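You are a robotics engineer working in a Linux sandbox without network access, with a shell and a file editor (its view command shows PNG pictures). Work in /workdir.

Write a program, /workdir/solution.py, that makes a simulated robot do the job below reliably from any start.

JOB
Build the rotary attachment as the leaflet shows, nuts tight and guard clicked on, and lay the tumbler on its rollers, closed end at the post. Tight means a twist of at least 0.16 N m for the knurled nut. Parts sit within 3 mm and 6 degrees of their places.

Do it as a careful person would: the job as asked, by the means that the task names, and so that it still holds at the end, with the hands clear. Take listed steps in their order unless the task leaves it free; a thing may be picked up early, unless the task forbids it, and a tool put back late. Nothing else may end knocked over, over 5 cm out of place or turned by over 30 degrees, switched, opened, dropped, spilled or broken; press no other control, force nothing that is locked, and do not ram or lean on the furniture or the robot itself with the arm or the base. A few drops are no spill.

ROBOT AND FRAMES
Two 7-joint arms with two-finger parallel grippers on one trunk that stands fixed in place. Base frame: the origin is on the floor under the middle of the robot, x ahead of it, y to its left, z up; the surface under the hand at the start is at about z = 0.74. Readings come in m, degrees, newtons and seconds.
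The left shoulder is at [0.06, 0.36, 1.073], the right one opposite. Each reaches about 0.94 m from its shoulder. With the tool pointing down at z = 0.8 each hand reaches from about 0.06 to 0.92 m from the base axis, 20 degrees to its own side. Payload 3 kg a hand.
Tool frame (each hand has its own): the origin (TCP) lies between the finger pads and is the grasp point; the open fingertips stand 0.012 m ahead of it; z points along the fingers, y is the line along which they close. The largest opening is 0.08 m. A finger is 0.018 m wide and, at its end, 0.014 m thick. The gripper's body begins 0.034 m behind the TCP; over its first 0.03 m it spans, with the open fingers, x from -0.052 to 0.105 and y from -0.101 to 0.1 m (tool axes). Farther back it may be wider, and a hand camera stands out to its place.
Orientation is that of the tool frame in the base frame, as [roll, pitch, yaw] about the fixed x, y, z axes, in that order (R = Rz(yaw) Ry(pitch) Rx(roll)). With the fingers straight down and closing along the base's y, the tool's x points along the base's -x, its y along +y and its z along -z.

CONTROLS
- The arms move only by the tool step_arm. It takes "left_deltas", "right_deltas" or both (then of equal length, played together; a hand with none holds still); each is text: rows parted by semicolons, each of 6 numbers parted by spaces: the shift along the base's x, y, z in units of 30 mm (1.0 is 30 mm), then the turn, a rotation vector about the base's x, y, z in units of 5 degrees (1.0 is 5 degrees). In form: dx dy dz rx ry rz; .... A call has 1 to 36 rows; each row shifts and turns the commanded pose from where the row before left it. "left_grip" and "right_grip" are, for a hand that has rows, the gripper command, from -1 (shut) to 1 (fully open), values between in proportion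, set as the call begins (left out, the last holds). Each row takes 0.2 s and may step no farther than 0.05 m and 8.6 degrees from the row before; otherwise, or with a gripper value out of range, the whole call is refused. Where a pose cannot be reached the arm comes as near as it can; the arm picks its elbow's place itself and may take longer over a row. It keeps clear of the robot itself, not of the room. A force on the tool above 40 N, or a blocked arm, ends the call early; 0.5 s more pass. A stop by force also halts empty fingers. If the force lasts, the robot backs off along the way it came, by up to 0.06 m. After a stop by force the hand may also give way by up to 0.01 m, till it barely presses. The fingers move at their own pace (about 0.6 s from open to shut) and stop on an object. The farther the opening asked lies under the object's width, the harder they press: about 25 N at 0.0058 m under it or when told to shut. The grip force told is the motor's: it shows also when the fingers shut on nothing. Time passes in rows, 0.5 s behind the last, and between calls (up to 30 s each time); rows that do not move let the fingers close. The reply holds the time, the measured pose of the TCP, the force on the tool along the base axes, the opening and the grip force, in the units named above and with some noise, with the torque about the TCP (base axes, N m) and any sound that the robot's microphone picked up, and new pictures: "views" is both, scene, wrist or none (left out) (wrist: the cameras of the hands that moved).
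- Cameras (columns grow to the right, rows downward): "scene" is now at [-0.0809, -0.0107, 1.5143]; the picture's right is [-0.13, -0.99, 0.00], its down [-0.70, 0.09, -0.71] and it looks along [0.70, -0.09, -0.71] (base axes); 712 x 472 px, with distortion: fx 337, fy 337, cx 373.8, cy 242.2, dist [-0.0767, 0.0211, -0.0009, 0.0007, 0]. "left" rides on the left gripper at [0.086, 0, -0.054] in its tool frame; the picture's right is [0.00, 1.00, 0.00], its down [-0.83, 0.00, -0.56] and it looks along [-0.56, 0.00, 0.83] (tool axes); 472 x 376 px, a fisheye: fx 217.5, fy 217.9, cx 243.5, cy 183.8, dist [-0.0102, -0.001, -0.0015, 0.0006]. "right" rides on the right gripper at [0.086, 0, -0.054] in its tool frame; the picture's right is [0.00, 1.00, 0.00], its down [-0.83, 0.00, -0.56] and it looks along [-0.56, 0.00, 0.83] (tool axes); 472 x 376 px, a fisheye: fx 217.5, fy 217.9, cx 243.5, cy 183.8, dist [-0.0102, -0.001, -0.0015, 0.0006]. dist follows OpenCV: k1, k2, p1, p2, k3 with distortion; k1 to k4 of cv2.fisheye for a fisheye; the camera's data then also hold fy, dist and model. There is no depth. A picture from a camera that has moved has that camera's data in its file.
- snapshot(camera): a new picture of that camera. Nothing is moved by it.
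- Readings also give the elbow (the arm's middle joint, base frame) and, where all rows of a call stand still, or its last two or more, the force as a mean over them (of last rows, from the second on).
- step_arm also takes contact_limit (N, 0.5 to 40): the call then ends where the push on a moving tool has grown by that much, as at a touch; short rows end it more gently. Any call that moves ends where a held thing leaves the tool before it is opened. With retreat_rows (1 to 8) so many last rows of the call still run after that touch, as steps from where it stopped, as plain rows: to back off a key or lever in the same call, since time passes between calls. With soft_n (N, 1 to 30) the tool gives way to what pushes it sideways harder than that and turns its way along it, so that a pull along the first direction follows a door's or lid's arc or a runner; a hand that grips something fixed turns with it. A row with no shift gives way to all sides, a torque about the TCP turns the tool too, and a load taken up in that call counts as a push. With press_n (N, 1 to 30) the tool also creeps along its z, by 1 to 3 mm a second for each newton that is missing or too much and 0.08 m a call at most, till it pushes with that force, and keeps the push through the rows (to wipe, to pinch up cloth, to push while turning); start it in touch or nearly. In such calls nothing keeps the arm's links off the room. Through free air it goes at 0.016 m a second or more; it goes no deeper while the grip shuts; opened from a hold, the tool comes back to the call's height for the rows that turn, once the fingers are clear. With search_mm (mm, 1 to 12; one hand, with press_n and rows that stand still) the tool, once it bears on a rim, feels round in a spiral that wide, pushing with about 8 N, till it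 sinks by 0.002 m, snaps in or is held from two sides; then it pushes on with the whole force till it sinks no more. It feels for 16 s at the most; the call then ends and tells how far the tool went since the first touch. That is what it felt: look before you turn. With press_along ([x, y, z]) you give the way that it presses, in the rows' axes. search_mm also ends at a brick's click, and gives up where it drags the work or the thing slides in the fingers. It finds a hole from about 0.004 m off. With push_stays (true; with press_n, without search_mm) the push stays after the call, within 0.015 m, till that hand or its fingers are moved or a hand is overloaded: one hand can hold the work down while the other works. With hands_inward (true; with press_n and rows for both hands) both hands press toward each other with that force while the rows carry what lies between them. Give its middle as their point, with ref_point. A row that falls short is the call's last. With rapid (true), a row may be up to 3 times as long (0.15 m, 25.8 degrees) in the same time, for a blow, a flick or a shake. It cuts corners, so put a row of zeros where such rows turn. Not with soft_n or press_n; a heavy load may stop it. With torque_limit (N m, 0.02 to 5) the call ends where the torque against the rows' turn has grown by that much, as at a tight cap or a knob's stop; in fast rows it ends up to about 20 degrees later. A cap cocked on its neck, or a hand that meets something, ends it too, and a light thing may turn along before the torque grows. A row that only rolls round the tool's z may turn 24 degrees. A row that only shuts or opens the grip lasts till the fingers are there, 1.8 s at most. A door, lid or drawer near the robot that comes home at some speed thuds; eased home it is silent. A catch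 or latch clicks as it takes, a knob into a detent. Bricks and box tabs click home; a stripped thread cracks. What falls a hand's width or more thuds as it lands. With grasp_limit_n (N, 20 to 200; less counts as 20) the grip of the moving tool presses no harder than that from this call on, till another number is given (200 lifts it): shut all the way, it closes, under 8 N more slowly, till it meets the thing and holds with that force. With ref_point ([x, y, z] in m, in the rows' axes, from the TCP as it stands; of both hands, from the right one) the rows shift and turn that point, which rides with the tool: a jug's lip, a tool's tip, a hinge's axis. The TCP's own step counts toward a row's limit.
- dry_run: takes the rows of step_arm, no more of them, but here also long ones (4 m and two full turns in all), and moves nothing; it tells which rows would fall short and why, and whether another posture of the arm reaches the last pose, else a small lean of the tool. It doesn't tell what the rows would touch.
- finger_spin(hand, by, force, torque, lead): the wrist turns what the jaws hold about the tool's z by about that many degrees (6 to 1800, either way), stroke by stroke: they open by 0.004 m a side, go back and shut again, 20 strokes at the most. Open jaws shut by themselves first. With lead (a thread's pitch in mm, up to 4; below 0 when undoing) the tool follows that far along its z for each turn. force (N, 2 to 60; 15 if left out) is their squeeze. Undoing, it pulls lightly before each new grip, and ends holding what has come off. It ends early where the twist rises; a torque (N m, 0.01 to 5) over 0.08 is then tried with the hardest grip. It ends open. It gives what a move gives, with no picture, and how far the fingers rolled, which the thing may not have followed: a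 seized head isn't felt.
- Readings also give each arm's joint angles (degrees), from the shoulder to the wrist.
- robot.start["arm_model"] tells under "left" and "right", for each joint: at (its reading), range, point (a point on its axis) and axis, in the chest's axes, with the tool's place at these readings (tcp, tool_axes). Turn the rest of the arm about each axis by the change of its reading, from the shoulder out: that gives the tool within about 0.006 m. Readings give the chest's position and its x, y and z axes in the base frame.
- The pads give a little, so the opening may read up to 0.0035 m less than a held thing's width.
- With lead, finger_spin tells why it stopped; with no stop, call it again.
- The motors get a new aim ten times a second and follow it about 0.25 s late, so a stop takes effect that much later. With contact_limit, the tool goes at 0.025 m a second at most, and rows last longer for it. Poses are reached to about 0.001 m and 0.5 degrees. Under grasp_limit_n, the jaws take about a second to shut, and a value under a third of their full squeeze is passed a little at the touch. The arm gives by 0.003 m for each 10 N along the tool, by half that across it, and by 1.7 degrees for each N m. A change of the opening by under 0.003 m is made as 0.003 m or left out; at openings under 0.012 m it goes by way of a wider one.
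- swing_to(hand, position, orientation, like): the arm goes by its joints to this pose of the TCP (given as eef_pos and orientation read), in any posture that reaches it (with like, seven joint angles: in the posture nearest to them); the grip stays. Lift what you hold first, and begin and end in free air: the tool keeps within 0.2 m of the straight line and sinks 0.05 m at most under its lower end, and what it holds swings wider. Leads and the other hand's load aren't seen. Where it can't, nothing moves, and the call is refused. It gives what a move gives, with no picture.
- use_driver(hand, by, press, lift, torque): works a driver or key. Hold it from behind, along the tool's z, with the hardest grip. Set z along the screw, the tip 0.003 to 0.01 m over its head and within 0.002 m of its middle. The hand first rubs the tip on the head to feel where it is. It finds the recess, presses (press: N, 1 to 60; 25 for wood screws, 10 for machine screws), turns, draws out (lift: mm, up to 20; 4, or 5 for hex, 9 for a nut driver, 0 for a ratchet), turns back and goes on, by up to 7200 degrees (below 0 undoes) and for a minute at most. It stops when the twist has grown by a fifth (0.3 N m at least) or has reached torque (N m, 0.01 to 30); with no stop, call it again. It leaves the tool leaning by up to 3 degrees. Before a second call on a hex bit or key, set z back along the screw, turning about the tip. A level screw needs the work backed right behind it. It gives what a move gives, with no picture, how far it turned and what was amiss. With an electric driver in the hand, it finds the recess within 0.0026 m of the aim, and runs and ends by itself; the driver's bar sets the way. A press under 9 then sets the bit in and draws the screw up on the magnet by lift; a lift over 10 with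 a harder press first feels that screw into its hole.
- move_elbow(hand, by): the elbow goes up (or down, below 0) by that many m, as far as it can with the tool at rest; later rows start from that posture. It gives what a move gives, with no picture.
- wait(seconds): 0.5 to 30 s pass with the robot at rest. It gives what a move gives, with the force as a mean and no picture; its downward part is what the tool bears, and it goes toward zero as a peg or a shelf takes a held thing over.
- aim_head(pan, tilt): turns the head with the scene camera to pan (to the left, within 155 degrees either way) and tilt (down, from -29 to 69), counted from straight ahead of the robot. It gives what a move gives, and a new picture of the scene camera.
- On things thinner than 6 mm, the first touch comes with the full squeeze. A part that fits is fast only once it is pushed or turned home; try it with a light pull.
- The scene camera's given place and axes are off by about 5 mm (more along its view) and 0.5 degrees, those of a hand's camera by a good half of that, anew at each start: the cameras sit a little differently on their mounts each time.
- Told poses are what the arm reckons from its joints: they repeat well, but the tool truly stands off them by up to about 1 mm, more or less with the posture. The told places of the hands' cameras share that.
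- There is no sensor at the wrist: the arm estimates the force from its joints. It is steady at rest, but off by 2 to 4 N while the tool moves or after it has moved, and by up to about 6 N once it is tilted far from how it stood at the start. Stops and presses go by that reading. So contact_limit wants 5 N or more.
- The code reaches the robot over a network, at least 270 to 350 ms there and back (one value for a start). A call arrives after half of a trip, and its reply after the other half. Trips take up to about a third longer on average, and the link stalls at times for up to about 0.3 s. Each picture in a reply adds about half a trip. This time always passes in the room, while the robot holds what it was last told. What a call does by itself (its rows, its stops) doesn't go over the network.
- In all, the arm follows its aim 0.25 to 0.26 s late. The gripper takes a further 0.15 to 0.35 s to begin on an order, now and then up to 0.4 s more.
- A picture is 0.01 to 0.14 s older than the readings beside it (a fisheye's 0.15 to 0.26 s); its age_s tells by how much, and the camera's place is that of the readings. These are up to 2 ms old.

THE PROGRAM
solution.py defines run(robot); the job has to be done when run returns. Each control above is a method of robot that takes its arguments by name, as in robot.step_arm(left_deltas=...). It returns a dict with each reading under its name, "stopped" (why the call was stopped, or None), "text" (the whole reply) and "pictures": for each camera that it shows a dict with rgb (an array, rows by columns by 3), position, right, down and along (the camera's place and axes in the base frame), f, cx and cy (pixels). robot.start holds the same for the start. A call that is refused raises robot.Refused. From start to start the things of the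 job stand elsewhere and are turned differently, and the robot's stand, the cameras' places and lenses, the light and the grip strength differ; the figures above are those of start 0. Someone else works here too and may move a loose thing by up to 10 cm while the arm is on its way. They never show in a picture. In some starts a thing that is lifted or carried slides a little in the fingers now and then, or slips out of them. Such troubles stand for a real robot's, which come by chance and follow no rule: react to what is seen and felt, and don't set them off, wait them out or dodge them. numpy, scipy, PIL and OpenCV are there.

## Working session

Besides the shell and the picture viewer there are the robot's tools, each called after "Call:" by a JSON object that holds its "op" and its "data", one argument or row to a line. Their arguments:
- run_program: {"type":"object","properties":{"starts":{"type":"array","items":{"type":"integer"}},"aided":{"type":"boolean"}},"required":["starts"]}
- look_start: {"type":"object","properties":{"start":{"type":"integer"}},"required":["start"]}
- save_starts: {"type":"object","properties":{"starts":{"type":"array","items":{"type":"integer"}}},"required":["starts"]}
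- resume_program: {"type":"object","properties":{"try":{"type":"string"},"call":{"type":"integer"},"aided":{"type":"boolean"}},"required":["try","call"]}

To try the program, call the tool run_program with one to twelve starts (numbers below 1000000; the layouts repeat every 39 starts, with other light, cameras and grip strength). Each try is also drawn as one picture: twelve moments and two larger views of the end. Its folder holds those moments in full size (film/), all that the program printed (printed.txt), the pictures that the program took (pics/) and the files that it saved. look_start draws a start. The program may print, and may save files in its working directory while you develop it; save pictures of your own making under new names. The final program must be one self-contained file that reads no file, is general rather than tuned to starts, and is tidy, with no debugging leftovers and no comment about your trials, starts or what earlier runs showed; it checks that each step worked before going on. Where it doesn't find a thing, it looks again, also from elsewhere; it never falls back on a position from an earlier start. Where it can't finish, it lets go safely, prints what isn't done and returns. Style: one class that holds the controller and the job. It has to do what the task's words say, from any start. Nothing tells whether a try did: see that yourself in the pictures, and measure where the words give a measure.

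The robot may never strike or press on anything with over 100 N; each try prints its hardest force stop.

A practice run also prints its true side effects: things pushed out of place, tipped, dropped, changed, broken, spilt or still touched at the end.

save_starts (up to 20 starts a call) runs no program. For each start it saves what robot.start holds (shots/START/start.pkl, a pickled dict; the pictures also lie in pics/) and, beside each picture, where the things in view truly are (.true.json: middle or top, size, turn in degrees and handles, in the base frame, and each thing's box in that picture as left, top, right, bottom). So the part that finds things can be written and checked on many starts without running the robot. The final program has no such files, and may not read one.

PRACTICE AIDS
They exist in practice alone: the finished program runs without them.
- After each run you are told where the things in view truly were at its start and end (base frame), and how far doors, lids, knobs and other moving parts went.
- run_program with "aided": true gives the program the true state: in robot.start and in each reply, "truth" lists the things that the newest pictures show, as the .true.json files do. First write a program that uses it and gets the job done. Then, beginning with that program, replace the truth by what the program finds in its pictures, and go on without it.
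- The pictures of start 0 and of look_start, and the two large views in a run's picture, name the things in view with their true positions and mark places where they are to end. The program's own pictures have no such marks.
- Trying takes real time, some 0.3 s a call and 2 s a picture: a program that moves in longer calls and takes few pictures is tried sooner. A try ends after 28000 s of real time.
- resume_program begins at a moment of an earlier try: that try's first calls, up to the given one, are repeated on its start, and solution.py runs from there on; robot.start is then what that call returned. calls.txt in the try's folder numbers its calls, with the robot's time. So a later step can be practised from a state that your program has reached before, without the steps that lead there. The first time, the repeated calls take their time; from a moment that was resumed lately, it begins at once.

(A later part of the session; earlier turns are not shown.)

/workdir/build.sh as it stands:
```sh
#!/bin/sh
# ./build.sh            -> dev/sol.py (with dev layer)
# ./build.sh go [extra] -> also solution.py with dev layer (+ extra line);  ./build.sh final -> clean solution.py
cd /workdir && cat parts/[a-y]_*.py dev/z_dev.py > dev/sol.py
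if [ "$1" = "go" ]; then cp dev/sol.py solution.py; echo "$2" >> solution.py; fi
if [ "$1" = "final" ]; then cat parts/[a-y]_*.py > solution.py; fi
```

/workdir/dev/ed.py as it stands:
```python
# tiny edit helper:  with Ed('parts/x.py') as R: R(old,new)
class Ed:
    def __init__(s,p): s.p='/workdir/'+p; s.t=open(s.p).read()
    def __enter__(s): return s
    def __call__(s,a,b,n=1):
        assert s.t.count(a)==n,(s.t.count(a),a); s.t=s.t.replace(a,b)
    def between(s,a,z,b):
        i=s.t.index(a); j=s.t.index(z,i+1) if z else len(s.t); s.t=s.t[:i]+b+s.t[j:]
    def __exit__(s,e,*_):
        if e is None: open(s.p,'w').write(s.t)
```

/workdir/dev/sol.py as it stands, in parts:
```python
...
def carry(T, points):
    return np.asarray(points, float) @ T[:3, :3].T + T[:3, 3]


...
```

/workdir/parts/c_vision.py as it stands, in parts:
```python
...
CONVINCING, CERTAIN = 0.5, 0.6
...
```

View /workdir/dev/m.png

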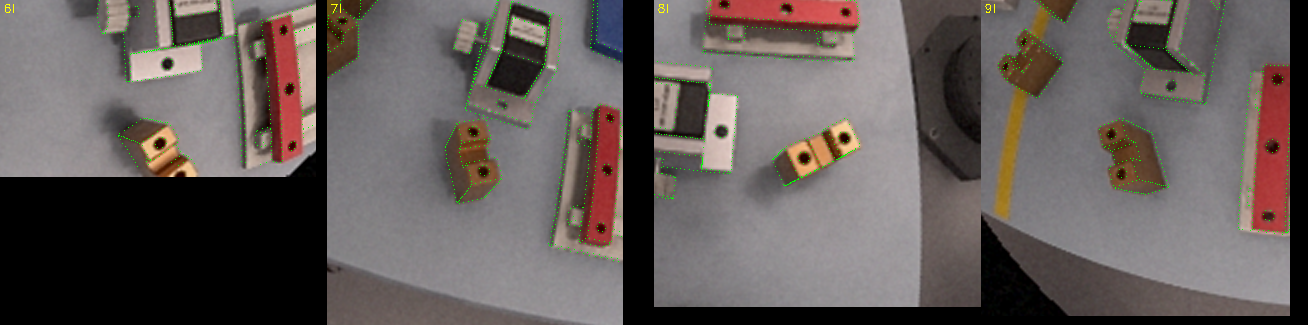

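```bash
cd /workdir/dev; cat > e1.py <<'E'
from ed import Ed
with Ed('parts/e_job.py') as R:
    R("""            good = 0
            for guess""","""            for guess""")
    R("""                    good += best.quality > CERTAIN
                if good >= wanted:
                    break
            if good >= wanted and not""","""                if enough(thing for thing in found if thing.up is up):
                    break
            if enough(found) and not""")
    R("""        found = []
        for up in kind.rests:
            symmetric""","""        def enough(things):
            return sum(thing.quality > CERTAIN for thing in things) >= wanted

        found = []
        for up in kind.rests:
            symmetric""")
    R("carry(guess, kind.pivot)), seat=None)","carry(guess, kind.pivot)), seat=None, up=up)")
with Ed('parts/c_vision.py') as R:
    R("'brass': ((0.31, -0.40, -0.3), (0.14, 0.19, 0.75))","'brass': ((0.31, -0.40, -0.15), (0.14, 0.19, 0.9))")
E
python e1.py && ../build.sh go && (python ev.py n 018_start37 018_start1 > o1.txt 2>&1 & python ev.py n 018_start16 016_start2 > o2.txt 2>&1; wait); cat o1.txt o2.txt
```

```text
018_start37 13s [array([-1.39, -3.5 ,  0.09,  0.1 , -0.04, -1.26]), array([-0.96,  0.73, -0.55, -1.37, -2.73,  2.04])]
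   base q0.81 [-0.1 -0.4  0. ]; leaflet q0.76 ; tray q0.71 ; roller q0.79 [-0.2 -1.9  0.1]; roller q0.71 [-0.4 -0.5  0.2]; tumbler q0.66 [0.4 0.3 0.1]; motor q0.80 [-0.3  1.3  0. ]; guard q0.85 [-0.1 -1.1  0. ]; bar q0.86 [-0.1  0.9  0.2]; bar q0.85 [-0.4  0.5  0.2]; post q0.79 [-0.7 -0.6 -0.3]; block q0.74 [1.1 1.1 0.1]; block q0.73 [-1.   0.7  0.1]; block q0.70 [-0.1  2.1  0.1]; block q0.66 [-0.4  1.2  0.1]; nut q0.84 [-0.4  0.7  0.1]; nut q0.82 [-0.5  0.1  0.1]
   MISSING []
   pick 10 mean [ 0.24  0.05 -0.23] sd [0.96 0.51 0.52]
   held 5 mean [-0.25  0.11 -0.1 ] sd [0.33 0.53 0.31]
   rel 5 mean [-1.19  0.11  0.36] sd [0.35 0.96 0.48]
   base 5 mean [-0.3   0.05  0.33] sd [0.94 0.61 0.42]
018_start1 16s [array([ 0.86, -0.42, -3.62, -1.88, -5.46,  4.72]), array([ 1.16, -0.71, -7.64, -3.35,  4.02, -2.63])]
   base q0.78 [-0.1 -0.8 -0.1]; leaflet q0.74 ; tray q0.67 ; roller q0.75 [-0.5 -1.9 -0.4]; roller q0.74 [-0.7 -0.6 -0.1]; tumbler q0.68 [ 0.4 -0.3  0. ]; motor q0.82 [-1.2  0.9  0. ]; guard q0.78 [-0.7 -1.5 -0. ]; bar q0.86 [-0.9  0.1  0.2]; bar q0.84 [-1.1  0.4  0.2]; post q0.84 [-1.  -0.8 -0.3]; block q0.76 [0.1 0.5 0.1]; block q0.75 [-1.1  0.2  0.1]; block q0.73 [0.4 0.8 0.1]; block q0.62 [-1.9  0.6  0.1]; nut q0.80 [ 0.2 -0.3 -0.9]; nut q0.79 [-0.5 -0.6  0.1]
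   MISSING []
   pick 24 mean [ 1.04  0.37 -1.34] sd [1.09 0.79 1.7 ]
   held 16 mean [ 0.42  0.09 -0.1 ] sd [0.89 0.5  0.49]
   rel 16 mean [-0.12 -0.01 -0.18] sd [0.93 0.49 0.5 ]
   base 16 mean [-0.79 -0.21 -0.14] sd [0.43 0.47 0.39]
018_start16 13s [array([ 3.  ,  1.7 , -4.59, -0.1 ,  0.72,  0.95]), array([-0.45,  0.99, -3.89,  0.49,  2.08, -3.98])]
   base q0.79 [-0.5 -0.2 -0.1]; leaflet q0.75 ; tray q0.71 ; roller q0.83 [-0.4 -1.8 -0.2]; roller q0.76 [-0.5 -0.5 -0.3]; tumbler q0.70 [0.4 0.1 0. ]; motor q0.73 [0.6 1.6 0. ]; guard q0.81 [-1.  -1.3  0. ]; bar q0.90 [-0.7  0.3  0.2]; bar q0.89 [-0.7  0.4  0.2]; post q0.84 [-0.9 -0.3 -0.3]; block q0.76 [-0.   1.2  0.1]; block q0.77 [-0.6  1.3  0.1]; block q0.73 [0.8 1.5 0.1]; block q0.72 [-0.9  0.9  0.1]; nut q0.86 [-0.5  0.6  0.1]; nut q0.83 [-0.6 -0.2  0.1]
   MISSING []
   pick 22 mean [ 1.2   0.21 -0.55] sd [0.99 0.59 0.81]
   held 16 mean [ 0.85 -0.18 -0.22] sd [1.17 0.5  0.52]
   rel 16 mean [-0.08 -0.24 -0.06] sd [1.09 0.46 0.66]
   base 16 mean [-0.71  0.53 -0.19] sd [0.87 0.48 0.54]
016_start2 14s [array([-0.85, -2.95, -2.32, -2.76,  1.6 ,  2.46]), array([-4.  , -1.5 , -3.55,  0.92,  4.61, -7.11])]
   base q0.80 [-0.4 -0.3 -0. ]; leaflet q0.81 ; tray q0.67 ; roller q0.74 [-0.9 -2.3 -0.1]; roller q0.70 [-0.8 -0.7  0.1]; tumbler q0.61 [-1.1  0.1  0.1]; motor q0.76 [-1.2  0.3  0.1]; guard q0.76 [-1.3 -1.5 -0. ]; bar q0.83 [-1.  -0.1  0.2]; bar q0.81 [-1.  -0.1  0.2]; post q0.80 [-1.1 -0.9 -0.3]; block q0.78 [-0.5  0.7  0.1]; block q0.74 [-0.4 -0.   0.1]; block q0.72 [-0.1  0.4  0.1]; block q0.71 [-0.7  0.9  0.1]; nut q0.78 [-0.6  0.1  0.1]; nut q0.76 [-0.4 -0.3 -0.8]
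   MISSING []
   pick 16 mean [ 0.82 -0.03 -0.11] sd [0.77 0.46 0.22]
   held 14 mean [ 0.53  0.12 -0.26] sd [0.96 0.5  0.54]
   rel 14 mean [-0.42 -0.04 -0.18] sd [0.91 0.48 0.73]
   base 14 mean [-1.04  0.21 -0.09] sd [0.67 0.63 0.33]
```

Call:
{"op": "run_program", "data": {
  "starts": [42,45,46,47,54,61,66,67,73,76,53,77],
  "aided": true
}}

```text
start 42: the program ran to its end; ended at 641 s after 193 calls; force stops 0; side effects: none; picture: runs/019_start42/film.png
truly, at the start (base frame, m): rotary base middle [0.8, 0.017, 0.776], turned -88.0 degrees; bearing block middle [0.821, 0.33, 0.757], turned -164.0 degrees; bearing block middle [0.753, 0.299, 0.757], turned 96.0 degrees; bearing block middle [0.593, 0.266, 0.757], turned 75.0 degrees; bearing block middle [0.611, 0.324, 0.757], turned 82.0 degrees; stepper motor middle [0.926, 0.281, 0.763], turned 107.0 degrees; drive roller middle [0.732, -0.251, 0.763], turned -90.0 degrees; drive roller middle [0.732, -0.309, 0.763], turned -90.0 degrees; keeper bar middle [0.647, 0.159, 0.758], turned -90.0 degrees; keeper bar middle [0.647, 0.071, 0.75], turned -93.0 degrees; stop post middle [0.645, -0.06, 0.793], turned 0.0 degrees; steel tumbler middle [0.844, -0.185, 0.796], turned 6.0 degrees; knurled nut middle [0.643, 0.114, 0.752], turned 163.0 degrees; knurled nut middle [0.688, -0.036, 0.752], turned 13.0 degrees; gear guard middle [0.66, -0.162, 0.767], turned -96.0 degrees; swab tube middle [0.635, -0.47, 0.786], turned -90.0 degrees
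truly, at the end (base frame, m): rotary base middle [0.799, 0.017, 0.776], turned -88.0 degrees; bearing block middle [0.779, -0.102, 0.771], turned -88.0 degrees; bearing block middle [0.827, -0.1, 0.771], turned -88.0 degrees; bearing block middle [0.82, 0.071, 0.771], turned 92.0 degrees; bearing block middle [0.773, 0.07, 0.771], turned 92.0 degrees; stepper motor middle [0.794, 0.121, 0.777], turned -88.0 degrees; drive roller middle [0.824, -0.024, 0.784], turned -178.0 degrees; drive roller middle [0.776, -0.01, 0.784], turned -178.0 degrees; keeper bar middle [0.797, 0.071, 0.794], turned -88.0 degrees; keeper bar middle [0.803, -0.101, 0.794], turned -88.0 degrees; stop post middle [0.645, -0.06, 0.793], turned 0.0 degrees; steel tumbler middle [0.903, -0.315, 0.796], turned -38.0 degrees; knurled nut middle [0.643, 0.114, 0.752], turned 163.0 degrees; knurled nut middle [0.797, 0.071, 0.812], turned -139.0 degrees; gear guard middle [0.708, -0.233, 0.755], turned -111.0 degrees; dropper bottle middle [0.555, -0.47, 0.784], turned -90.0 degrees
112 the roller slipped out of the fingers
117 the gear guard is not where it was; looking for it
190 the left hand was stopped on its way: stopped in row 3 (left hand): the held thing left the tool; the commande
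193 Not done: knurled nut not fast, knurled nut not in place, gear guard not in place, stop post not in place, tum
y", line 1014, in play
    poses = list(poses) + [poses[-1]] * look
                           ~~~~~^^^^
TypeError: 'map' object is not subscriptable

end 193 calls 640.9 s; cpu 82

start 45: the program ran to its end; ended at 479 s after 136 calls; force stops 6, the hardest at 45 N; side effects: none; picture: runs/019_start45/film.png
truly, at the start (base frame, m): rotary base middle [0.801, 0.154, 0.776], turned -85.0 degrees; bearing block middle [0.691, 0.451, 0.757], turned 58.0 degrees; bearing block middle [0.669, 0.307, 0.757], turned 118.0 degrees; bearing block middle [0.798, 0.39, 0.757], turned -40.0 degrees; bearing block middle [0.738, 0.411, 0.757], turned -179.0 degrees; stepper motor middle [0.946, 0.365, 0.763], turned -72.0 degrees; drive roller middle [0.732, -0.151, 0.763], turned -90.0 degrees; drive roller middle [0.732, -0.209, 0.763], turned -90.0 degrees; keeper bar middle [0.645, 0.25, 0.758], turned -90.0 degrees; keeper bar middle [0.646, 0.202, 0.758], turned -88.0 degrees; stop post middle [0.645, 0.04, 0.793], turned 0.0 degrees; steel tumbler middle [0.762, -0.068, 0.796], turned -36.0 degrees; knurled nut middle [0.696, 0.074, 0.75], turned 123.0 degrees; knurled nut middle [0.631, 0.095, 0.752], turned -6.0 degrees; gear guard middle [0.635, -0.061, 0.767], turned 143.0 degrees; swab tube middle [0.635, -0.37, 0.786], turned -90.0 degrees
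truly, at the end (base frame, m): rotary base middle [0.801, 0.154, 0.776], turned -85.0 degrees; bearing block middle [0.788, 0.034, 0.771], turned -85.0 degrees; bearing block middle [0.82, 0.21, 0.771], turned 95.0 degrees; bearing block middle [0.773, 0.206, 0.771], turned -85.0 degrees; bearing block middle [0.835, 0.038, 0.771], turned 95.0 degrees; stepper motor middle [0.946, 0.365, 0.763], turned -72.0 degrees; drive roller middle [0.732, -0.151, 0.763], turned -90.0 degrees; drive roller middle [0.732, -0.209, 0.763], turned -90.0 degrees; keeper bar middle [0.645, 0.25, 0.758], turned -90.0 degrees; keeper bar middle [0.646, 0.202, 0.758], turned -88.0 degrees; stop post middle [0.645, 0.04, 0.793], turned 0.0 degrees; steel tumbler middle [0.874, 0.44, 0.796], turned 26.0 degrees; knurled nut middle [0.696, 0.074, 0.75], turned 123.0 degrees; knurled nut middle [0.631, 0.095, 0.752], turned -6.0 degrees; gear guard middle [0.635, -0.061, 0.767], turned 143.0 degrees; lens brush middle [0.555, -0.45, 0.791], turned -90.0 degrees
55 the bearing block is not where it was; looking for it
83 the tumbler is not where it was; looking for it
96 no tumbler was found
100 the left hand did not get to its place
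107 the fingers met something on the way down to the motor
112 the fingers met something on the way down to the motor
116 the left hand was stopped: stopped in row 2 (left hand): the force on the tool passed its limit at 42 N (the r
123 the left hand was stopped: stopped in row 2 (left hand): the force on the tool passed its limit at 44 N (the r
128 the fingers met something on the way down to the motor
133 the fingers met something on the way down to the motor
136 Not done: motor not in place, roller not in place, roller not in place, keeper bar not in place, keeper bar no
end 136 calls 478.6 s; cpu 74

start 46: the program ran to its end; ended at 478 s after 149 calls; force stops 0; side effects: rt nut1 is still touched; picture: runs/019_start46/film.png
truly, at the start (base frame, m): rotary base middle [0.802, 0.107, 0.776], turned -85.0 degrees; bearing block middle [0.695, 0.391, 0.757], turned -74.0 degrees; bearing block middle [0.911, 0.406, 0.757], turned 50.0 degrees; bearing block middle [0.652, 0.317, 0.757], turned -35.0 degrees; bearing block middle [0.744, 0.337, 0.757], turned 67.0 degrees; stepper motor middle [0.793, 0.409, 0.763], turned -71.0 degrees; drive roller middle [0.732, -0.151, 0.763], turned -90.0 degrees; drive roller middle [0.732, -0.209, 0.763], turned -90.0 degrees; keeper bar middle [0.642, 0.244, 0.758], turned -92.0 degrees; keeper bar middle [0.645, 0.2, 0.758], turned -90.0 degrees; stop post middle [0.645, 0.04, 0.793], turned 0.0 degrees; steel tumbler middle [0.761, -0.087, 0.796], turned 4.0 degrees; knurled nut middle [0.699, 0.1, 0.749], turned 13.0 degrees; knurled nut middle [0.579, 0.103, 0.747], turned 61.0 degrees; gear guard middle [0.636, -0.061, 0.767], turned 174.0 degrees; gripper finger middle [0.645, 0.51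, 0.764], turned 8.0 degrees
truly, at the end (base frame, m): rotary base middle [0.798, 0.108, 0.776], turned -85.0 degrees; bearing block middle [0.831, -0.008, 0.771], turned -86.0 degrees; bearing block middle [0.784, -0.012, 0.771], turned 95.0 degrees; bearing block middle [0.77, 0.159, 0.771], turned -85.0 degrees; bearing block middle [0.818, 0.164, 0.771], turned 94.0 degrees; stepper motor middle [0.789, 0.211, 0.777], turned -85.0 degrees; drive roller middle [0.823, 0.086, 0.784], turned -176.0 degrees; drive roller middle [0.776, 0.08, 0.784], turned -175.0 degrees; keeper bar middle [0.807, -0.01, 0.794], turned -85.0 degrees; keeper bar middle [0.793, 0.161, 0.794], turned -86.0 degrees; stop post middle [0.645, 0.04, 0.793], turned 0.0 degrees; steel tumbler middle [0.615, 0.415, 0.796], turned -26.0 degrees; knurled nut middle [0.699, 0.1, 0.749], turned 13.0 degrees; knurled nut middle [0.419, 0.45, 0.981], turned -15.0 degrees; gear guard middle [0.636, -0.061, 0.767], turned 174.0 degrees; lens brush middle [0.555, -0.45, 0.791], turned -90.0 degrees
149 Not done: knurled nut not fast, knurled nut not in place, gear guard not in place, stop post not in place, tum
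y", line 1014, in play
    poses = list(poses) + [poses[-1]] * look
                           ~~~~~^^^^
TypeError: 'map' object is not subscriptable

end 149 calls 477.8 s; cpu 66

start 47: the program ran to its end; ended at 530 s after 182 calls; force stops 0; side effects: none; picture: runs/019_start47/film.png
truly, at the start (base frame, m): rotary base middle [0.775, 0.163, 0.776], turned -90.0 degrees; bearing block middle [0.707, 0.499, 0.757], turned 101.0 degrees; bearing block middle [0.912, 0.369, 0.757], turned -146.0 degrees; bearing block middle [0.828, 0.386, 0.757], turned -5.0 degrees; bearing block middle [0.76, 0.398, 0.757], turned -151.0 degrees; stepper motor middle [0.675, 0.411, 0.763], turned -113.0 degrees; drive roller middle [0.732, -0.101, 0.763], turned -90.0 degrees; drive roller middle [0.732, -0.159, 0.763], turned -90.0 degrees; keeper bar middle [0.644, 0.303, 0.758], turned -97.0 degrees; keeper bar middle [0.645, 0.25, 0.758], turned -90.0 degrees; stop post middle [0.645, 0.09, 0.793], turned 0.0 degrees; steel tumbler middle [0.814, -0.032, 0.796], turned -2.0 degrees; knurled nut middle [0.594, 0.16, 0.75], turned 142.0 degrees; knurled nut middle [0.581, 0.094, 0.747], turned -161.0 degrees; gear guard middle [0.647, -0.032, 0.767], turned 94.0 degrees; gripper finger middle [0.645, 0.56, 0.764], turned 8.0 degrees
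truly, at the end (base frame, m): rotary base middle [0.775, 0.163, 0.776], turned -90.0 degrees; bearing block middle [0.751, 0.217, 0.771], turned 90.0 degrees; bearing block middle [0.912, 0.369, 0.757], turned -146.0 degrees; bearing block middle [0.799, 0.217, 0.771], turned 91.0 degrees; bearing block middle [0.734, 0.128, 0.762], turned -92.0 degrees; stepper motor middle [0.831, 0.465, 0.763], turned 60.0 degrees; drive roller middle [0.732, -0.101, 0.763], turned -90.0 degrees; drive roller middle [0.732, -0.159, 0.763], turned -90.0 degrees; keeper bar middle [0.644, 0.303, 0.758], turned -97.0 degrees; keeper bar middle [0.645, 0.25, 0.758], turned -90.0 degrees; stop post middle [0.645, 0.09, 0.793], turned 0.0 degrees; steel tumbler middle [0.902, -0.148, 0.796], turned -32.0 degrees; knurled nut middle [0.594, 0.16, 0.75], turned 142.0 degrees; knurled nut middle [0.581, 0.094, 0.747], turned -161.0 degrees; gear guard middle [0.647, -0.032, 0.767], turned 94.0 degrees; lens brush middle [0.555, -0.4, 0.791], turned -90.0 degrees
24 the bearing block slipped out of the fingers
182 Not done: bearing block not in place, bearing block not in place, motor not in place, roller not in place, rol
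end 182 calls 529.8 s; cpu 88

start 54: the program ran to its end; ended at 613 s after 185 calls; force stops 0; side effects: rt nut0 is still touched; picture: runs/019_start54/film.png
truly, at the start (base frame, m): rotary base middle [0.79, 0.014, 0.776], turned -96.0 degrees; bearing block middle [0.676, 0.308, 0.757], turned -148.0 degrees; bearing block middle [0.857, 0.286, 0.757], turned -58.0 degrees; bearing block middle [0.755, 0.2, 0.757], turned -152.0 degrees; bearing block middle [0.936, 0.298, 0.757], turned 138.0 degrees; stepper motor middle [0.755, 0.306, 0.763], turned 25.0 degrees; drive roller middle [0.732, -0.251, 0.763], turned -90.0 degrees; drive roller middle [0.732, -0.309, 0.763], turned -90.0 degrees; keeper bar middle [0.645, 0.15, 0.758], turned -90.0 degrees; keeper bar middle [0.647, 0.076, 0.75], turned -89.0 degrees; stop post middle [0.645, -0.06, 0.793], turned 0.0 degrees; steel tumbler middle [0.756, -0.186, 0.796], turned 7.0 degrees; knurled nut middle [0.682, -0.009, 0.752], turned 164.0 degrees; knurled nut middle [0.63, -0.001, 0.752], turned -107.0 degrees; gear guard middle [0.646, -0.157, 0.767], turned 54.0 degrees; dropper bottle middle [0.555, -0.47, 0.784], turned -90.0 degrees
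truly, at the end (base frame, m): rotary base middle [0.786, 0.015, 0.776], turned -95.0 degrees; bearing block middle [0.8, -0.105, 0.771], turned 85.0 degrees; bearing block middle [0.767, 0.071, 0.771], turned -95.0 degrees; bearing block middle [0.815, 0.067, 0.771], turned 85.0 degrees; bearing block middle [0.753, -0.1, 0.771], turned -95.0 degrees; stepper motor middle [0.795, 0.119, 0.777], turned -95.0 degrees; drive roller middle [0.808, -0.012, 0.784], turned 175.0 degrees; drive roller middle [0.76, -0.006, 0.784], turned 175.0 degrees; keeper bar middle [0.791, 0.069, 0.794], turned -95.0 degrees; keeper bar middle [0.777, -0.102, 0.794], turned 85.0 degrees; stop post middle [0.645, -0.06, 0.793], turned 0.0 degrees; steel tumbler middle [0.902, -0.304, 0.796], turned -38.0 degrees; knurled nut middle [0.42, 0.449, 0.986], turned -83.0 degrees; knurled nut middle [0.63, -0.001, 0.752], turned -107.0 degrees; gear guard middle [0.734, -0.279, 0.772], turned 0.0 degrees; dropper bottle middle [0.555, -0.47, 0.784], turned -90.0 degrees
127 the keeper bar slipped out of the fingers
146 the keeper bar slipped out of the fingers
185 Not done: knurled nut not fast, knurled nut not in place, gear guard not in place, stop post not in place, tum
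y", line 1014, in play
    poses = list(poses) + [poses[-1]] * look
                           ~~~~~^^^^
TypeError: 'map' object is not subscriptable

end 185 calls 612.6 s; cpu 55

start 61: the program ran to its end; ended at 407 s after 137 calls; force stops 0; side effects: none; picture: runs/019_start61/film.png
truly, at the start (base frame, m): rotary base middle [0.747, -0.021, 0.776], turned -90.0 degrees; bearing block middle [0.598, 0.261, 0.757], turned 6.0 degrees; bearing block middle [0.855, 0.249, 0.757], turned -139.0 degrees; bearing block middle [0.539, 0.133, 0.757], turned 79.0 degrees; bearing block middle [0.576, 0.191, 0.757], turned 151.0 degrees; stepper motor middle [0.672, 0.196, 0.763], turned -166.0 degrees; drive roller middle [0.682, -0.301, 0.763], turned -90.0 degrees; drive roller middle [0.682, -0.359, 0.763], turned -90.0 degrees; keeper bar middle [0.595, 0.1, 0.758], turned -90.0 degrees; keeper bar middle [0.593, 0.061, 0.758], turned -91.0 degrees; stop post middle [0.595, -0.11, 0.793], turned 0.0 degrees; steel tumbler middle [0.75, -0.226, 0.796], turned -167.0 degrees; knurled nut middle [0.592, -0.046, 0.752], turned -91.0 degrees; knurled nut middle [0.533, -0.118, 0.751], turned -90.0 degrees; gear guard middle [0.603, -0.203, 0.767], turned -122.0 degrees; gripper finger middle [0.595, 0.36, 0.764], turned 8.0 degrees
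truly, at the end (base frame, m): rotary base middle [0.745, -0.02, 0.776], turned -89.0 degrees; bearing block middle [0.724, -0.139, 0.771], turned -89.0 degrees; bearing block middle [0.768, 0.034, 0.771], turned -89.0 degrees; bearing block middle [0.72, 0.033, 0.771], turned 91.0 degrees; bearing block middle [0.771, -0.138, 0.771], turned 91.0 degrees; stepper motor middle [0.743, 0.084, 0.777], turned -89.0 degrees; drive roller middle [0.769, -0.045, 0.784], turned -179.0 degrees; drive roller middle [0.722, -0.045, 0.784], turned -179.0 degrees; keeper bar middle [0.747, -0.139, 0.794], turned 91.0 degrees; keeper bar middle [0.744, 0.033, 0.794], turned -89.0 degrees; stop post middle [0.595, -0.11, 0.793], turned 0.0 degrees; steel tumbler middle [0.841, -0.305, 0.796], turned -168.0 degrees; knurled nut middle [0.744, 0.034, 0.812], turned 26.0 degrees; knurled nut middle [0.533, -0.118, 0.751], turned -90.0 degrees; gear guard middle [0.603, -0.203, 0.767], turned -122.0 degrees; dropper bottle middle [0.505, -0.52, 0.784], turned -90.0 degrees
114 the fingers did not close on the knurled nut as they should
134 the left hand was stopped on its way: stopped in row 4 (left hand): the held thing left the tool; the commande
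137 Not done: knurled nut not fast, knurled nut not in place, gear guard not in place, stop post not in place, tum
y", line 1014, in play
    poses = list(poses) + [poses[-1]] * look
                           ~~~~~^^^^
TypeError: 'map' object is not subscriptable

end 137 calls 406.4 s; cpu 45

start 66: the program ran to its end; ended at 452 s after 187 calls; force stops 0; side effects: none; picture: runs/019_start66/film.png
truly, at the start (base frame, m): rotary base middle [0.803, -0.019, 0.776], turned -95.0 degrees; bearing block middle [0.664, 0.218, 0.757], turned -139.0 degrees; bearing block middle [0.576, 0.092, 0.757], turned -178.0 degrees; bearing block middle [0.678, -0.162, 0.757], turned 94.0 degrees; bearing block middle [0.784, 0.269, 0.757], turned 47.0 degrees; stepper motor middle [0.909, 0.281, 0.763], turned 114.0 degrees; drive roller middle [0.732, -0.301, 0.763], turned -90.0 degrees; drive roller middle [0.732, -0.359, 0.763], turned -90.0 degrees; keeper bar middle [0.645, 0.091, 0.758], turned -88.0 degrees; keeper bar middle [0.644, 0.037, 0.758], turned -87.0 degrees; stop post middle [0.645, -0.11, 0.793], turned 0.0 degrees; steel tumbler middle [0.793, -0.22, 0.796], turned -165.0 degrees; knurled nut middle [0.581, -0.004, 0.747], turned -92.0 degrees; knurled nut middle [0.679, -0.013, 0.752], turned -29.0 degrees; gear guard middle [0.686, -0.233, 0.767], turned -67.0 degrees; swab tube middle [0.635, -0.52, 0.786], turned -90.0 degrees
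truly, at the end (base frame, m): rotary base middle [0.803, -0.019, 0.776], turned -95.0 degrees; bearing block middle [0.833, 0.033, 0.771], turned 84.0 degrees; bearing block middle [0.785, 0.037, 0.771], turned -96.0 degrees; bearing block middle [0.816, -0.139, 0.771], turned -95.0 degrees; bearing block middle [0.784, 0.269, 0.757], turned 47.0 degrees; stepper motor middle [0.909, 0.281, 0.763], turned 114.0 degrees; drive roller middle [0.732, -0.301, 0.763], turned -90.0 degrees; drive roller middle [0.732, -0.359, 0.763], turned -90.0 degrees; keeper bar middle [0.645, 0.091, 0.758], turned -88.0 degrees; keeper bar middle [0.644, 0.037, 0.758], turned -87.0 degrees; stop post middle [0.645, -0.11, 0.793], turned 0.0 degrees; steel tumbler middle [0.614, 0.27, 0.796], turned -131.0 degrees; knurled nut middle [0.581, -0.004, 0.747], turned -92.0 degrees; knurled nut middle [0.679, -0.013, 0.752], turned -29.0 degrees; gear guard middle [0.686, -0.233, 0.767], turned -67.0 degrees; dropper bottle middle [0.555, -0.52, 0.784], turned -90.0 degrees
187 Not done: bearing block not in place, motor not in place, roller not in place, roller not in place, keeper bar
end 187 calls 451.4 s; cpu 62

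start 67: the program ran to its end; ended at 431 s after 142 calls; force stops 0; side effects: none; picture: runs/019_start67/film.png
truly, at the start (base frame, m): rotary base middle [0.805, 0.069, 0.776], turned -89.0 degrees; bearing block middle [0.63, 0.282, 0.757], turned 56.0 degrees; bearing block middle [0.67, 0.405, 0.757], turned 115.0 degrees; bearing block middle [0.582, 0.298, 0.757], turned 170.0 degrees; bearing block middle [0.728, 0.27, 0.757], turned 151.0 degrees; stepper motor middle [0.832, 0.342, 0.763], turned 142.0 degrees; drive roller middle [0.732, -0.201, 0.763], turned -90.0 degrees; drive roller middle [0.732, -0.259, 0.763], turned -90.0 degrees; keeper bar middle [0.643, 0.202, 0.758], turned -92.0 degrees; keeper bar middle [0.645, 0.15, 0.758], turned -90.0 degrees; stop post middle [0.645, -0.01, 0.793], turned 0.0 degrees; steel tumbler middle [0.749, -0.128, 0.796], turned -23.0 degrees; knurled nut middle [0.676, 0.086, 0.752], turned -88.0 degrees; knurled nut middle [0.624, 0.063, 0.752], turned 115.0 degrees; gear guard middle [0.625, -0.106, 0.767], turned -176.0 degrees; gripper finger middle [0.645, 0.46, 0.764], turned 8.0 degrees
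truly, at the end (base frame, m): rotary base middle [0.803, 0.07, 0.776], turned -88.0 degrees; bearing block middle [0.777, 0.123, 0.771], turned 92.0 degrees; bearing block middle [0.783, -0.05, 0.771], turned 92.0 degrees; bearing block middle [0.831, -0.048, 0.771], turned -88.0 degrees; bearing block middle [0.825, 0.125, 0.771], turned -88.0 degrees; stepper motor middle [0.8, 0.173, 0.777], turned -88.0 degrees; drive roller middle [0.827, 0.045, 0.784], turned -178.0 degrees; drive roller middle [0.779, 0.043, 0.784], turned -178.0 degrees; keeper bar middle [0.807, -0.049, 0.794], turned 92.0 degrees; keeper bar middle [0.802, 0.124, 0.794], turned -88.0 degrees; stop post middle [0.645, -0.01, 0.793], turned 0.0 degrees; steel tumbler middle [0.915, 0.261, 0.796], turned 38.0 degrees; knurled nut middle [0.676, 0.086, 0.752], turned -88.0 degrees; knurled nut middle [0.802, 0.124, 0.812], turned -150.0 degrees; gear guard middle [0.625, -0.106, 0.767], turned -176.0 degrees; lens brush middle [0.555, -0.5, 0.791], turned -90.0 degrees
139 the left hand was stopped on its way: stopped in row 3 (left hand): the held thing left the tool; the commande
142 Not done: knurled nut not fast, knurled nut not in place, gear guard not in place, stop post not in place, tum
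y", line 1014, in play
    poses = list(poses) + [poses[-1]] * look
                           ~~~~~^^^^
TypeError: 'map' object is not subscriptable

end 142 calls 430.4 s; cpu 46

start 73: the program ran to its end; ended at 553 s after 210 calls; force stops 0; side effects: none; picture: runs/019_start73/film.png
truly, at the start (base frame, m): rotary base middle [0.821, 0.11, 0.776], turned -92.0 degrees; bearing block middle [0.769, 0.462, 0.757], turned 85.0 degrees; bearing block middle [0.703, 0.295, 0.757], turned 88.0 degrees; bearing block middle [0.669, 0.369, 0.757], turned -176.0 degrees; bearing block middle [0.81, 0.371, 0.757], turned -77.0 degrees; stepper motor middle [0.891, 0.429, 0.763], turned -82.0 degrees; drive roller middle [0.782, -0.151, 0.763], turned -90.0 degrees; drive roller middle [0.782, -0.209, 0.763], turned -90.0 degrees; keeper bar middle [0.697, 0.25, 0.758], turned -93.0 degrees; keeper bar middle [0.695, 0.2, 0.758], turned -90.0 degrees; stop post middle [0.695, 0.04, 0.793], turned 0.0 degrees; steel tumbler middle [0.837, -0.086, 0.796], turned 8.0 degrees; knurled nut middle [0.662, 0.148, 0.752], turned 30.0 degrees; knurled nut middle [0.676, 0.084, 0.752], turned 89.0 degrees; gear guard middle [0.691, -0.085, 0.767], turned -74.0 degrees; dropper bottle middle [0.605, -0.37, 0.784], turned -90.0 degrees
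truly, at the end (base frame, m): rotary base middle [0.82, 0.11, 0.776], turned -93.0 degrees; bearing block middle [0.769, 0.462, 0.757], turned 85.0 degrees; bearing block middle [0.846, 0.163, 0.771], turned -92.0 degrees; bearing block middle [0.798, 0.165, 0.771], turned -92.0 degrees; bearing block middle [0.838, -0.009, 0.771], turned 88.0 degrees; stepper motor middle [0.891, 0.429, 0.763], turned -82.0 degrees; drive roller middle [0.782, -0.151, 0.763], turned -90.0 degrees; drive roller middle [0.782, -0.209, 0.763], turned -90.0 degrees; keeper bar middle [0.697, 0.25, 0.758], turned -93.0 degrees; keeper bar middle [0.695, 0.2, 0.758], turned -90.0 degrees; stop post middle [0.695, 0.04, 0.793], turned 0.0 degrees; steel tumbler middle [0.662, 0.357, 0.796], turned -21.0 degrees; knurled nut middle [0.662, 0.148, 0.752], turned 30.0 degrees; knurled nut middle [0.676, 0.084, 0.752], turned 89.0 degrees; gear guard middle [0.691, -0.085, 0.767], turned -74.0 degrees; lens brush middle [0.605, -0.45, 0.791], turned -90.0 degrees
29 the tumbler is not where it was; looking for it
210 Not done: bearing block not in place, motor not in place, roller not in place, roller not in place, keeper bar
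end 210 calls 552.6 s; cpu 72

start 76: the program ran to its end; ended at 634 s after 178 calls; force stops 0; side effects: none; picture: runs/019_start76/film.png
truly, at the start (base frame, m): rotary base middle [0.848, 0.064, 0.776], turned -94.0 degrees; bearing block middle [0.783, 0.377, 0.757], turned 75.0 degrees; bearing block middle [0.928, 0.313, 0.757], turned 75.0 degrees; bearing block middle [0.679, 0.281, 0.757], turned -63.0 degrees; bearing block middle [0.724, 0.379, 0.757], turned 58.0 degrees; stepper motor middle [0.756, 0.276, 0.763], turned 89.0 degrees; drive roller middle [0.782, -0.201, 0.763], turned -90.0 degrees; drive roller middle [0.782, -0.259, 0.763], turned -90.0 degrees; keeper bar middle [0.695, 0.2, 0.758], turned -90.0 degrees; keeper bar middle [0.694, 0.135, 0.758], turned -89.0 degrees; stop post middle [0.695, -0.01, 0.793], turned 0.0 degrees; steel tumbler middle [0.791, -0.129, 0.796], turned 10.0 degrees; knurled nut middle [0.634, 0.079, 0.747], turned 56.0 degrees; knurled nut middle [0.692, 0.073, 0.752], turned -1.0 degrees; gear guard middle [0.713, -0.092, 0.767], turned 163.0 degrees; swab tube middle [0.685, -0.42, 0.786], turned -90.0 degrees
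truly, at the end (base frame, m): rotary base middle [0.847, 0.064, 0.776], turned -94.0 degrees; bearing block middle [0.674, 0.356, 0.748], turned -150.0 degrees; bearing block middle [0.827, 0.119, 0.771], turned 86.0 degrees; bearing block middle [0.875, 0.117, 0.771], turned -93.0 degrees; bearing block middle [0.711, -0.082, 0.757], turned 180.0 degrees; stepper motor middle [0.756, 0.276, 0.763], turned 89.0 degrees; drive roller middle [0.782, -0.201, 0.763], turned -90.0 degrees; drive roller middle [0.782, -0.259, 0.763], turned -90.0 degrees; keeper bar middle [0.695, 0.2, 0.758], turned -90.0 degrees; keeper bar middle [0.694, 0.135, 0.758], turned -89.0 degrees; stop post middle [0.695, -0.01, 0.793], turned 0.0 degrees; steel tumbler middle [0.915, 0.333, 0.796], turned 70.0 degrees; knurled nut middle [0.634, 0.079, 0.747], turned 56.0 degrees; knurled nut middle [0.692, 0.073, 0.752], turned -1.0 degrees; gear guard middle [0.639, -0.21, 0.767], turned 0.0 degrees; lens brush middle [0.605, -0.5, 0.791], turned -90.0 degrees
31 the tumbler is not where it was; looking for it
50 the tumbler is not where it was; looking for it
67 no tumbler was found
93 the hand has no room to bring the bearing block home as it is held
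120 the bearing block slipped out of the fingers
178 Not done: bearing block not in place, bearing block not in place, motor not in place, roller not in place, rol
end 178 calls 633.5 s; cpu 96

start 53: the program ran to its end; ended at 426 s after 133 calls; force stops 0; side effects: none; picture: runs/019_start53/film.png
truly, at the start (base frame, m): rotary base middle [0.797, 0.163, 0.776], turned -92.0 degrees; bearing block middle [0.773, 0.434, 0.757], turned 141.0 degrees; bearing block middle [0.787, 0.347, 0.757], turned 151.0 degrees; bearing block middle [0.7, 0.395, 0.757], turned -82.0 degrees; bearing block middle [0.749, 0.48, 0.757], turned -103.0 degrees; stepper motor middle [0.854, 0.445, 0.763], turned 109.0 degrees; drive roller middle [0.732, -0.101, 0.763], turned -90.0 degrees; drive roller middle [0.732, -0.159, 0.763], turned -90.0 degrees; keeper bar middle [0.646, 0.291, 0.758], turned -86.0 degrees; keeper bar middle [0.644, 0.252, 0.758], turned -89.0 degrees; stop post middle [0.645, 0.09, 0.793], turned 0.0 degrees; steel tumbler middle [0.838, -0.026, 0.796], turned 174.0 degrees; knurled nut middle [0.638, 0.212, 0.752], turned 3.0 degrees; knurled nut middle [0.664, 0.135, 0.752], turned 126.0 degrees; gear guard middle [0.651, -0.02, 0.767], turned -99.0 degrees; dropper bottle middle [0.555, -0.32, 0.784], turned -90.0 degrees
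truly, at the end (base frame, m): rotary base middle [0.795, 0.164, 0.776], turned -91.0 degrees; bearing block middle [0.817, 0.045, 0.771], turned 89.0 degrees; bearing block middle [0.819, 0.217, 0.771], turned -91.0 degrees; bearing block middle [0.772, 0.218, 0.771], turned -91.0 degrees; bearing block middle [0.769, 0.046, 0.771], turned -91.0 degrees; stepper motor middle [0.796, 0.268, 0.777], turned -91.0 degrees; drive roller middle [0.818, 0.14, 0.784], turned 179.0 degrees; drive roller middle [0.77, 0.14, 0.784], turned 179.0 degrees; keeper bar middle [0.796, 0.217, 0.794], turned 89.0 degrees; keeper bar middle [0.792, 0.045, 0.794], turned 89.0 degrees; stop post middle [0.645, 0.09, 0.793], turned 0.0 degrees; steel tumbler middle [0.901, -0.16, 0.796], turned 144.0 degrees; knurled nut middle [0.796, 0.218, 0.812], turned 62.0 degrees; knurled nut middle [0.664, 0.135, 0.752], turned 126.0 degrees; gear guard middle [0.651, -0.02, 0.767], turned -99.0 degrees; lens brush middle [0.555, -0.4, 0.791], turned -90.0 degrees
130 the left hand was stopped on its way: stopped in row 3 (left hand): the held thing left the tool; the commande
133 Not done: knurled nut not fast, knurled nut not in place, gear guard not in place, stop post not in place, tum
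y", line 1014, in play
    poses = list(poses) + [poses[-1]] * look
                           ~~~~~^^^^
TypeError: 'map' object is not subscriptable

end 133 calls 425.9 s; cpu 47

start 77: the program ran to its end; ended at 481 s after 148 calls; force stops 0; side effects: none; picture: runs/019_start77/film.png
truly, at the start (base frame, m): rotary base middle [0.743, 0.07, 0.776], turned -88.0 degrees; bearing block middle [0.557, 0.297, 0.757], turned 38.0 degrees; bearing block middle [0.555, 0.397, 0.757], turned 180.0 degrees; bearing block middle [0.754, 0.329, 0.757], turned -32.0 degrees; bearing block middle [0.686, 0.257, 0.757], turned -6.0 degrees; stepper motor middle [0.911, 0.353, 0.763], turned 137.0 degrees; drive roller middle [0.682, -0.201, 0.763], turned -90.0 degrees; drive roller middle [0.682, -0.259, 0.763], turned -90.0 degrees; keeper bar middle [0.595, 0.2, 0.758], turned -90.0 degrees; keeper bar middle [0.597, 0.153, 0.758], turned -89.0 degrees; stop post middle [0.595, -0.01, 0.793], turned 0.0 degrees; steel tumbler middle [0.632, -0.132, 0.796], turned 27.0 degrees; knurled nut middle [0.598, 0.113, 0.752], turned -149.0 degrees; knurled nut middle [0.649, 0.071, 0.748], turned 88.0 degrees; gear guard middle [0.527, -0.037, 0.767], turned -176.0 degrees; gripper finger middle [0.595, 0.46, 0.764], turned 8.0 degrees
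truly, at the end (base frame, m): rotary base middle [0.741, 0.071, 0.776], turned -87.0 degrees; bearing block middle [0.77, -0.046, 0.771], turned 93.0 degrees; bearing block middle [0.723, -0.048, 0.771], turned 93.0 degrees; bearing block middle [0.715, 0.124, 0.771], turned -87.0 degrees; bearing block middle [0.762, 0.126, 0.771], turned 93.0 degrees; stepper motor middle [0.736, 0.175, 0.777], turned -87.0 degrees; drive roller middle [0.765, 0.046, 0.784], turned -177.0 degrees; drive roller middle [0.718, 0.047, 0.784], turned -177.0 degrees; keeper bar middle [0.738, 0.124, 0.794], turned -87.0 degrees; keeper bar middle [0.746, -0.048, 0.794], turned -87.0 degrees; stop post middle [0.595, -0.01, 0.793], turned 0.0 degrees; steel tumbler middle [0.632, -0.132, 0.796], turned 27.0 degrees; knurled nut middle [0.738, 0.124, 0.812], turned 22.0 degrees; knurled nut middle [0.649, 0.071, 0.748], turned 88.0 degrees; gear guard middle [0.527, -0.037, 0.767], turned -176.0 degrees; lens brush middle [0.505, -0.5, 0.791], turned -90.0 degrees
145 the left hand was stopped on its way: stopped in row 3 (left hand): the held thing left the tool; the commande
148 Not done: knurled nut not fast, knurled nut not in place, gear guard not in place, stop post not in place, tum
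y", line 1014, in play
    poses = list(poses) + [poses[-1]] * look
                           ~~~~~^^^^
TypeError: 'map' object is not subscriptable

end 148 calls 480.4 s; cpu 65
```

```bash
cd /workdir; cat dev/tr.sh; for s in 47 66 73; do echo == $s; grep -E "take|\* |confirm" runs/019_start$s/trace.txt | cut -c1-150 | sed 's/err.*//' | awk '/take/{printf "\n%s ", $1; for(i=4;i<=NF;i++) printf "%s ", $i} /confirm/{printf "| %s %s %s ", $(NF-3),$(NF-2),$(NF-1)} /\*/{printf "| %s", $0}' | cut -c1-170; done
```

```text
#!/bin/sh
# compact trace: tr.sh RUN [from] [to]
awk -v a=${2:-0} -v z=${3:-9999} '$1+0>=a && $1+0<=z || $1+0==0' /workdir/runs/$1/trace.txt | grep -v '^ *File\|^   *[~^a-z]\|^$\| map \|: done' | sed 's/bearing //; s/keeper //; s/knurled //; s/gear //; s/stop post/post/; s/ tilt / t /; s/  */ /g; s/\[ /[/g' | cut -c1-150
== 47

9 bearing block left final cost 1.2 leans [0, 0] tight 0 | q0.74 [828 387 |   19   82.4 * bearing block: done
19 bearing block left final cost 0.9 leans [8, 7] tight 0 | q0.76 [759 398 |   24   94.2 * the bearing block slipped out of the fingers
28 bearing block left final cost 3.5 leans [15, 15] tight 0 | q0.72 [708 500 |   36  139.6 * the bearing block is held up 41 mm above its place|   41  151.9 * bearing blo
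41 tumbler right hop cost 7.0 leans [22, 23] tight 0 | q0.73 [815 -31 | [ 903 -148 
50 motor left hop cost 5.6 leans [7, 8] tight 0 | q0.79 [674 411 | q0.74 [613 464 
60 bearing block left rough cost 15.1 leans [0, 0, 15] tight 1 | q0.73 [740 457 | q0.76 [698 380 
69 motor left hop cost 4.6 leans [7, 8] tight 0 | q0.70 [611 465 | q0.69 [830 464 
77 bearing block left rough cost 15.1 leans [0, 0, 15] tight 1 | q0.74 [698 380 | q0.61 [734 128 
85 bearing block left rough cost 15.1 leans [0, 0, 15] tight 1 | q0.62 [734 128 | q0.73 [699 379 
93 bearing block left rough cost 15.1 leans [0, 0, 15] tight 1 | q0.77 [699 379 | q0.62 [734 128 
101 bearing block left rough cost 15.1 leans [0, 0, 15] tight 1 | q0.62 [734 127 | q0.74 [699 379 
109 bearing block left rough cost 15.1 leans [0, 0, 15] tight 1 | q0.75 [699 379 | q0.62 [734 127 
117 bearing block left rough cost 15.1 leans [0, 0, 15] tight 1 | q0.61 [734 127 | q0.74 [697 380 
125 bearing block left rough cost 15.0 leans [0, 0, 15] tight 1 | q0.74 [698 380 | q0.63 [734 127 
133 bearing block left rough cost 15.1 leans [0, 0, 15] tight 1 | q0.62 [734 128 | q0.73 [697 380 
141 bearing block left rough cost 15.0 leans [0, 0, 15] tight 1 | q0.75 [698 380 | q0.60 [734 128 
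149 bearing block left rough cost 15.2 leans [0, 0, 15] tight 1 | q0.61 [734 128 | q0.72 [698 380 
157 bearing block left rough cost 15.0 leans [0, 0, 15] tight 1 | q0.74 [698 380 | q0.61 [735 128 
165 bearing block left rough cost 15.2 leans [0, 0, 15] tight 1 | q0.61 [735 128 | q0.71 [698 380 
173 bearing block left rough cost 15.2 leans [0, 0, 15] tight 1 | q0.74 [698 380 | q0.62 [734 128 |  182  529.8 * Not done: bearing block not in place, bearing block not 
== 66

9 bearing block left final cost 3.8 leans [22, 22] tight 0 | q0.76 [663 219 |   18   83.7 * bearing block: done
18 bearing block left final cost 2.7 leans [8, 7] tight 0 | q0.82 [576 94 |   27  108.0 * bearing block: done
27 tumbler right hop cost 3.9 leans [7, 8] tight 0 | [ 794 -219 | q0.66 [613 223 
36 bearing block right final cost 2.9 leans [15, 15] tight 0 | [ 677 -162 |   49  178.6 * bearing block: done
49 tumbler left hop cost 1.6 leans [0, 0] tight 0 | q0.73 [614 224 | q0.71 [613 272 
58 tumbler left hop cost 1.1 leans [0, 0] tight 0 | q0.73 [613 272 | q0.71 [614 272 
66 tumbler left hop cost 1.1 leans [0, 0] tight 0 | q0.71 [614 272 | q0.71 [614 272 
74 tumbler left hop cost 1.1 leans [0, 0] tight 0 | q0.71 [614 272 | q0.69 [615 272 
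82 tumbler left hop cost 1.1 leans [0, 0] tight 0 | q0.70 [614 272 | q0.68 [614 272 
90 tumbler left hop cost 1.1 leans [0, 0] tight 0 | q0.71 [614 272 | q0.69 [614 272 
98 tumbler left hop cost 1.1 leans [0, 0] tight 0 | q0.69 [614 272 | q0.71 [614 272 
106 tumbler left hop cost 1.1 leans [0, 0] tight 0 | q0.73 [614 272 | q0.72 [614 273 
114 tumbler left hop cost 1.1 leans [0, 0] tight 0 | q0.72 [614 273 | q0.72 [614 272 
122 tumbler left hop cost 1.1 leans [0, 0] tight 0 | q0.70 [614 272 | q0.70 [614 273 
130 tumbler left hop cost 1.1 leans [0, 0] tight 0 | q0.71 [614 272 | q0.70 [614 272 
138 tumbler left hop cost 1.1 leans [0, 0] tight 0 | q0.73 [614 272 | q0.71 [614 272 
146 tumbler left hop cost 1.1 leans [0, 0] tight 0 | q0.72 [614 272 | q0.72 [614 272 
154 tumbler left hop cost 1.1 leans [0, 0] tight 0 | q0.70 [614 272 | q0.69 [614 272 
162 tumbler left hop cost 1.1 leans [0, 0] tight 0 | q0.68 [614 272 | q0.71 [614 272 
170 tumbler left hop cost 1.1 leans [0, 0] tight 0 | q0.70 [614 272 | q0.69 [614 272 
178 tumbler left hop cost 1.1 leans [0, 0] tight 0 | q0.69 [614 272 | q0.69 [614 272 |  187  451.4 * Not done: bearing block not in place, motor not in place, roller not 
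== 73

9 bearing block left final cost 2.7 leans [15, 15] tight 0 | q0.84 [701 294 |   19   91.1 * bearing block: done
19 bearing block left final cost 1.3 leans [7, 7] tight 0 | q0.78 [669 368 |   28  116.4 * bearing block: done
28 tumbler left hop cost 9.0 leans [37, 38] tight 0 |   29  120.9 * the tumbler is not where it was; looking for it| q0.49 [836 -86 
33 tumbler left hop cost 8.8 leans [37, 38] tight 0 | q0.65 [837 -87 | q0.57 [662 418 
41 bearing block left hop cost 13.3 leans [8, 8, 30] tight 0 | q0.74 [810 370 | q0.66 [805 91 
50 bearing block left final cost 7.0 leans [30, 30] tight 0 | q0.74 [807 89 |   57  205.4 * the bearing block is held up 43 mm above its place|   62  218.2 * bearing bloc
73 tumbler left hop cost 5.6 leans [0, 0] tight 0 | q0.71 [661 417 | q0.71 [659 362 
81 tumbler left hop cost 5.4 leans [0, 0] tight 0 | q0.69 [659 362 | q0.68 [662 356 
89 tumbler left hop cost 5.4 leans [0, 0] tight 0 | q0.68 [662 356 | q0.70 [662 356 
97 tumbler left hop cost 5.4 leans [0, 0] tight 0 | q0.70 [663 356 | q0.67 [662 356 
105 tumbler left hop cost 5.4 leans [0, 0] tight 0 | q0.69 [662 356 | q0.69 [662 356 
113 tumbler left hop cost 5.4 leans [0, 0] tight 0 | q0.71 [662 356 | q0.69 [662 356 
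121 tumbler left hop cost 5.4 leans [0, 0] tight 0 | q0.70 [662 356 | q0.69 [662 357 
129 tumbler left hop cost 5.4 leans [0, 0] tight 0 | q0.70 [662 356 | q0.67 [662 356 
137 tumbler left hop cost 5.4 leans [0, 0] tight 0 | q0.71 [662 356 | q0.72 [662 356 
145 tumbler left hop cost 5.4 leans [0, 0] tight 0 | q0.70 [662 356 | q0.71 [663 356 
153 tumbler left hop cost 5.4 leans [0, 0] tight 0 | q0.70 [663 356 | q0.69 [662 356 
161 tumbler left hop cost 5.4 leans [0, 0] tight 0 | q0.69 [662 356 | q0.68 [662 357 
169 tumbler left hop cost 5.4 leans [0, 0] tight 0 | q0.69 [662 357 | q0.65 [662 357 
177 tumbler left hop cost 5.4 leans [0, 0] tight 0 | q0.69 [662 356 | q0.68 [661 356 
185 tumbler left hop cost 5.4 leans [0, 0] tight 0 | q0.69 [662 356 | q0.71 [662 356 
193 tumbler left hop cost 5.4 leans [0, 0] tight 0 | q0.68 [662 356 | q0.69 [662 356 
201 tumbler left hop cost 5.4 leans [0, 0] tight 0 | q0.69 [662 356 | q0.67 [662 356 |  210  552.6 * Not done: bearing block not in place, motor not in place, roller not 
```

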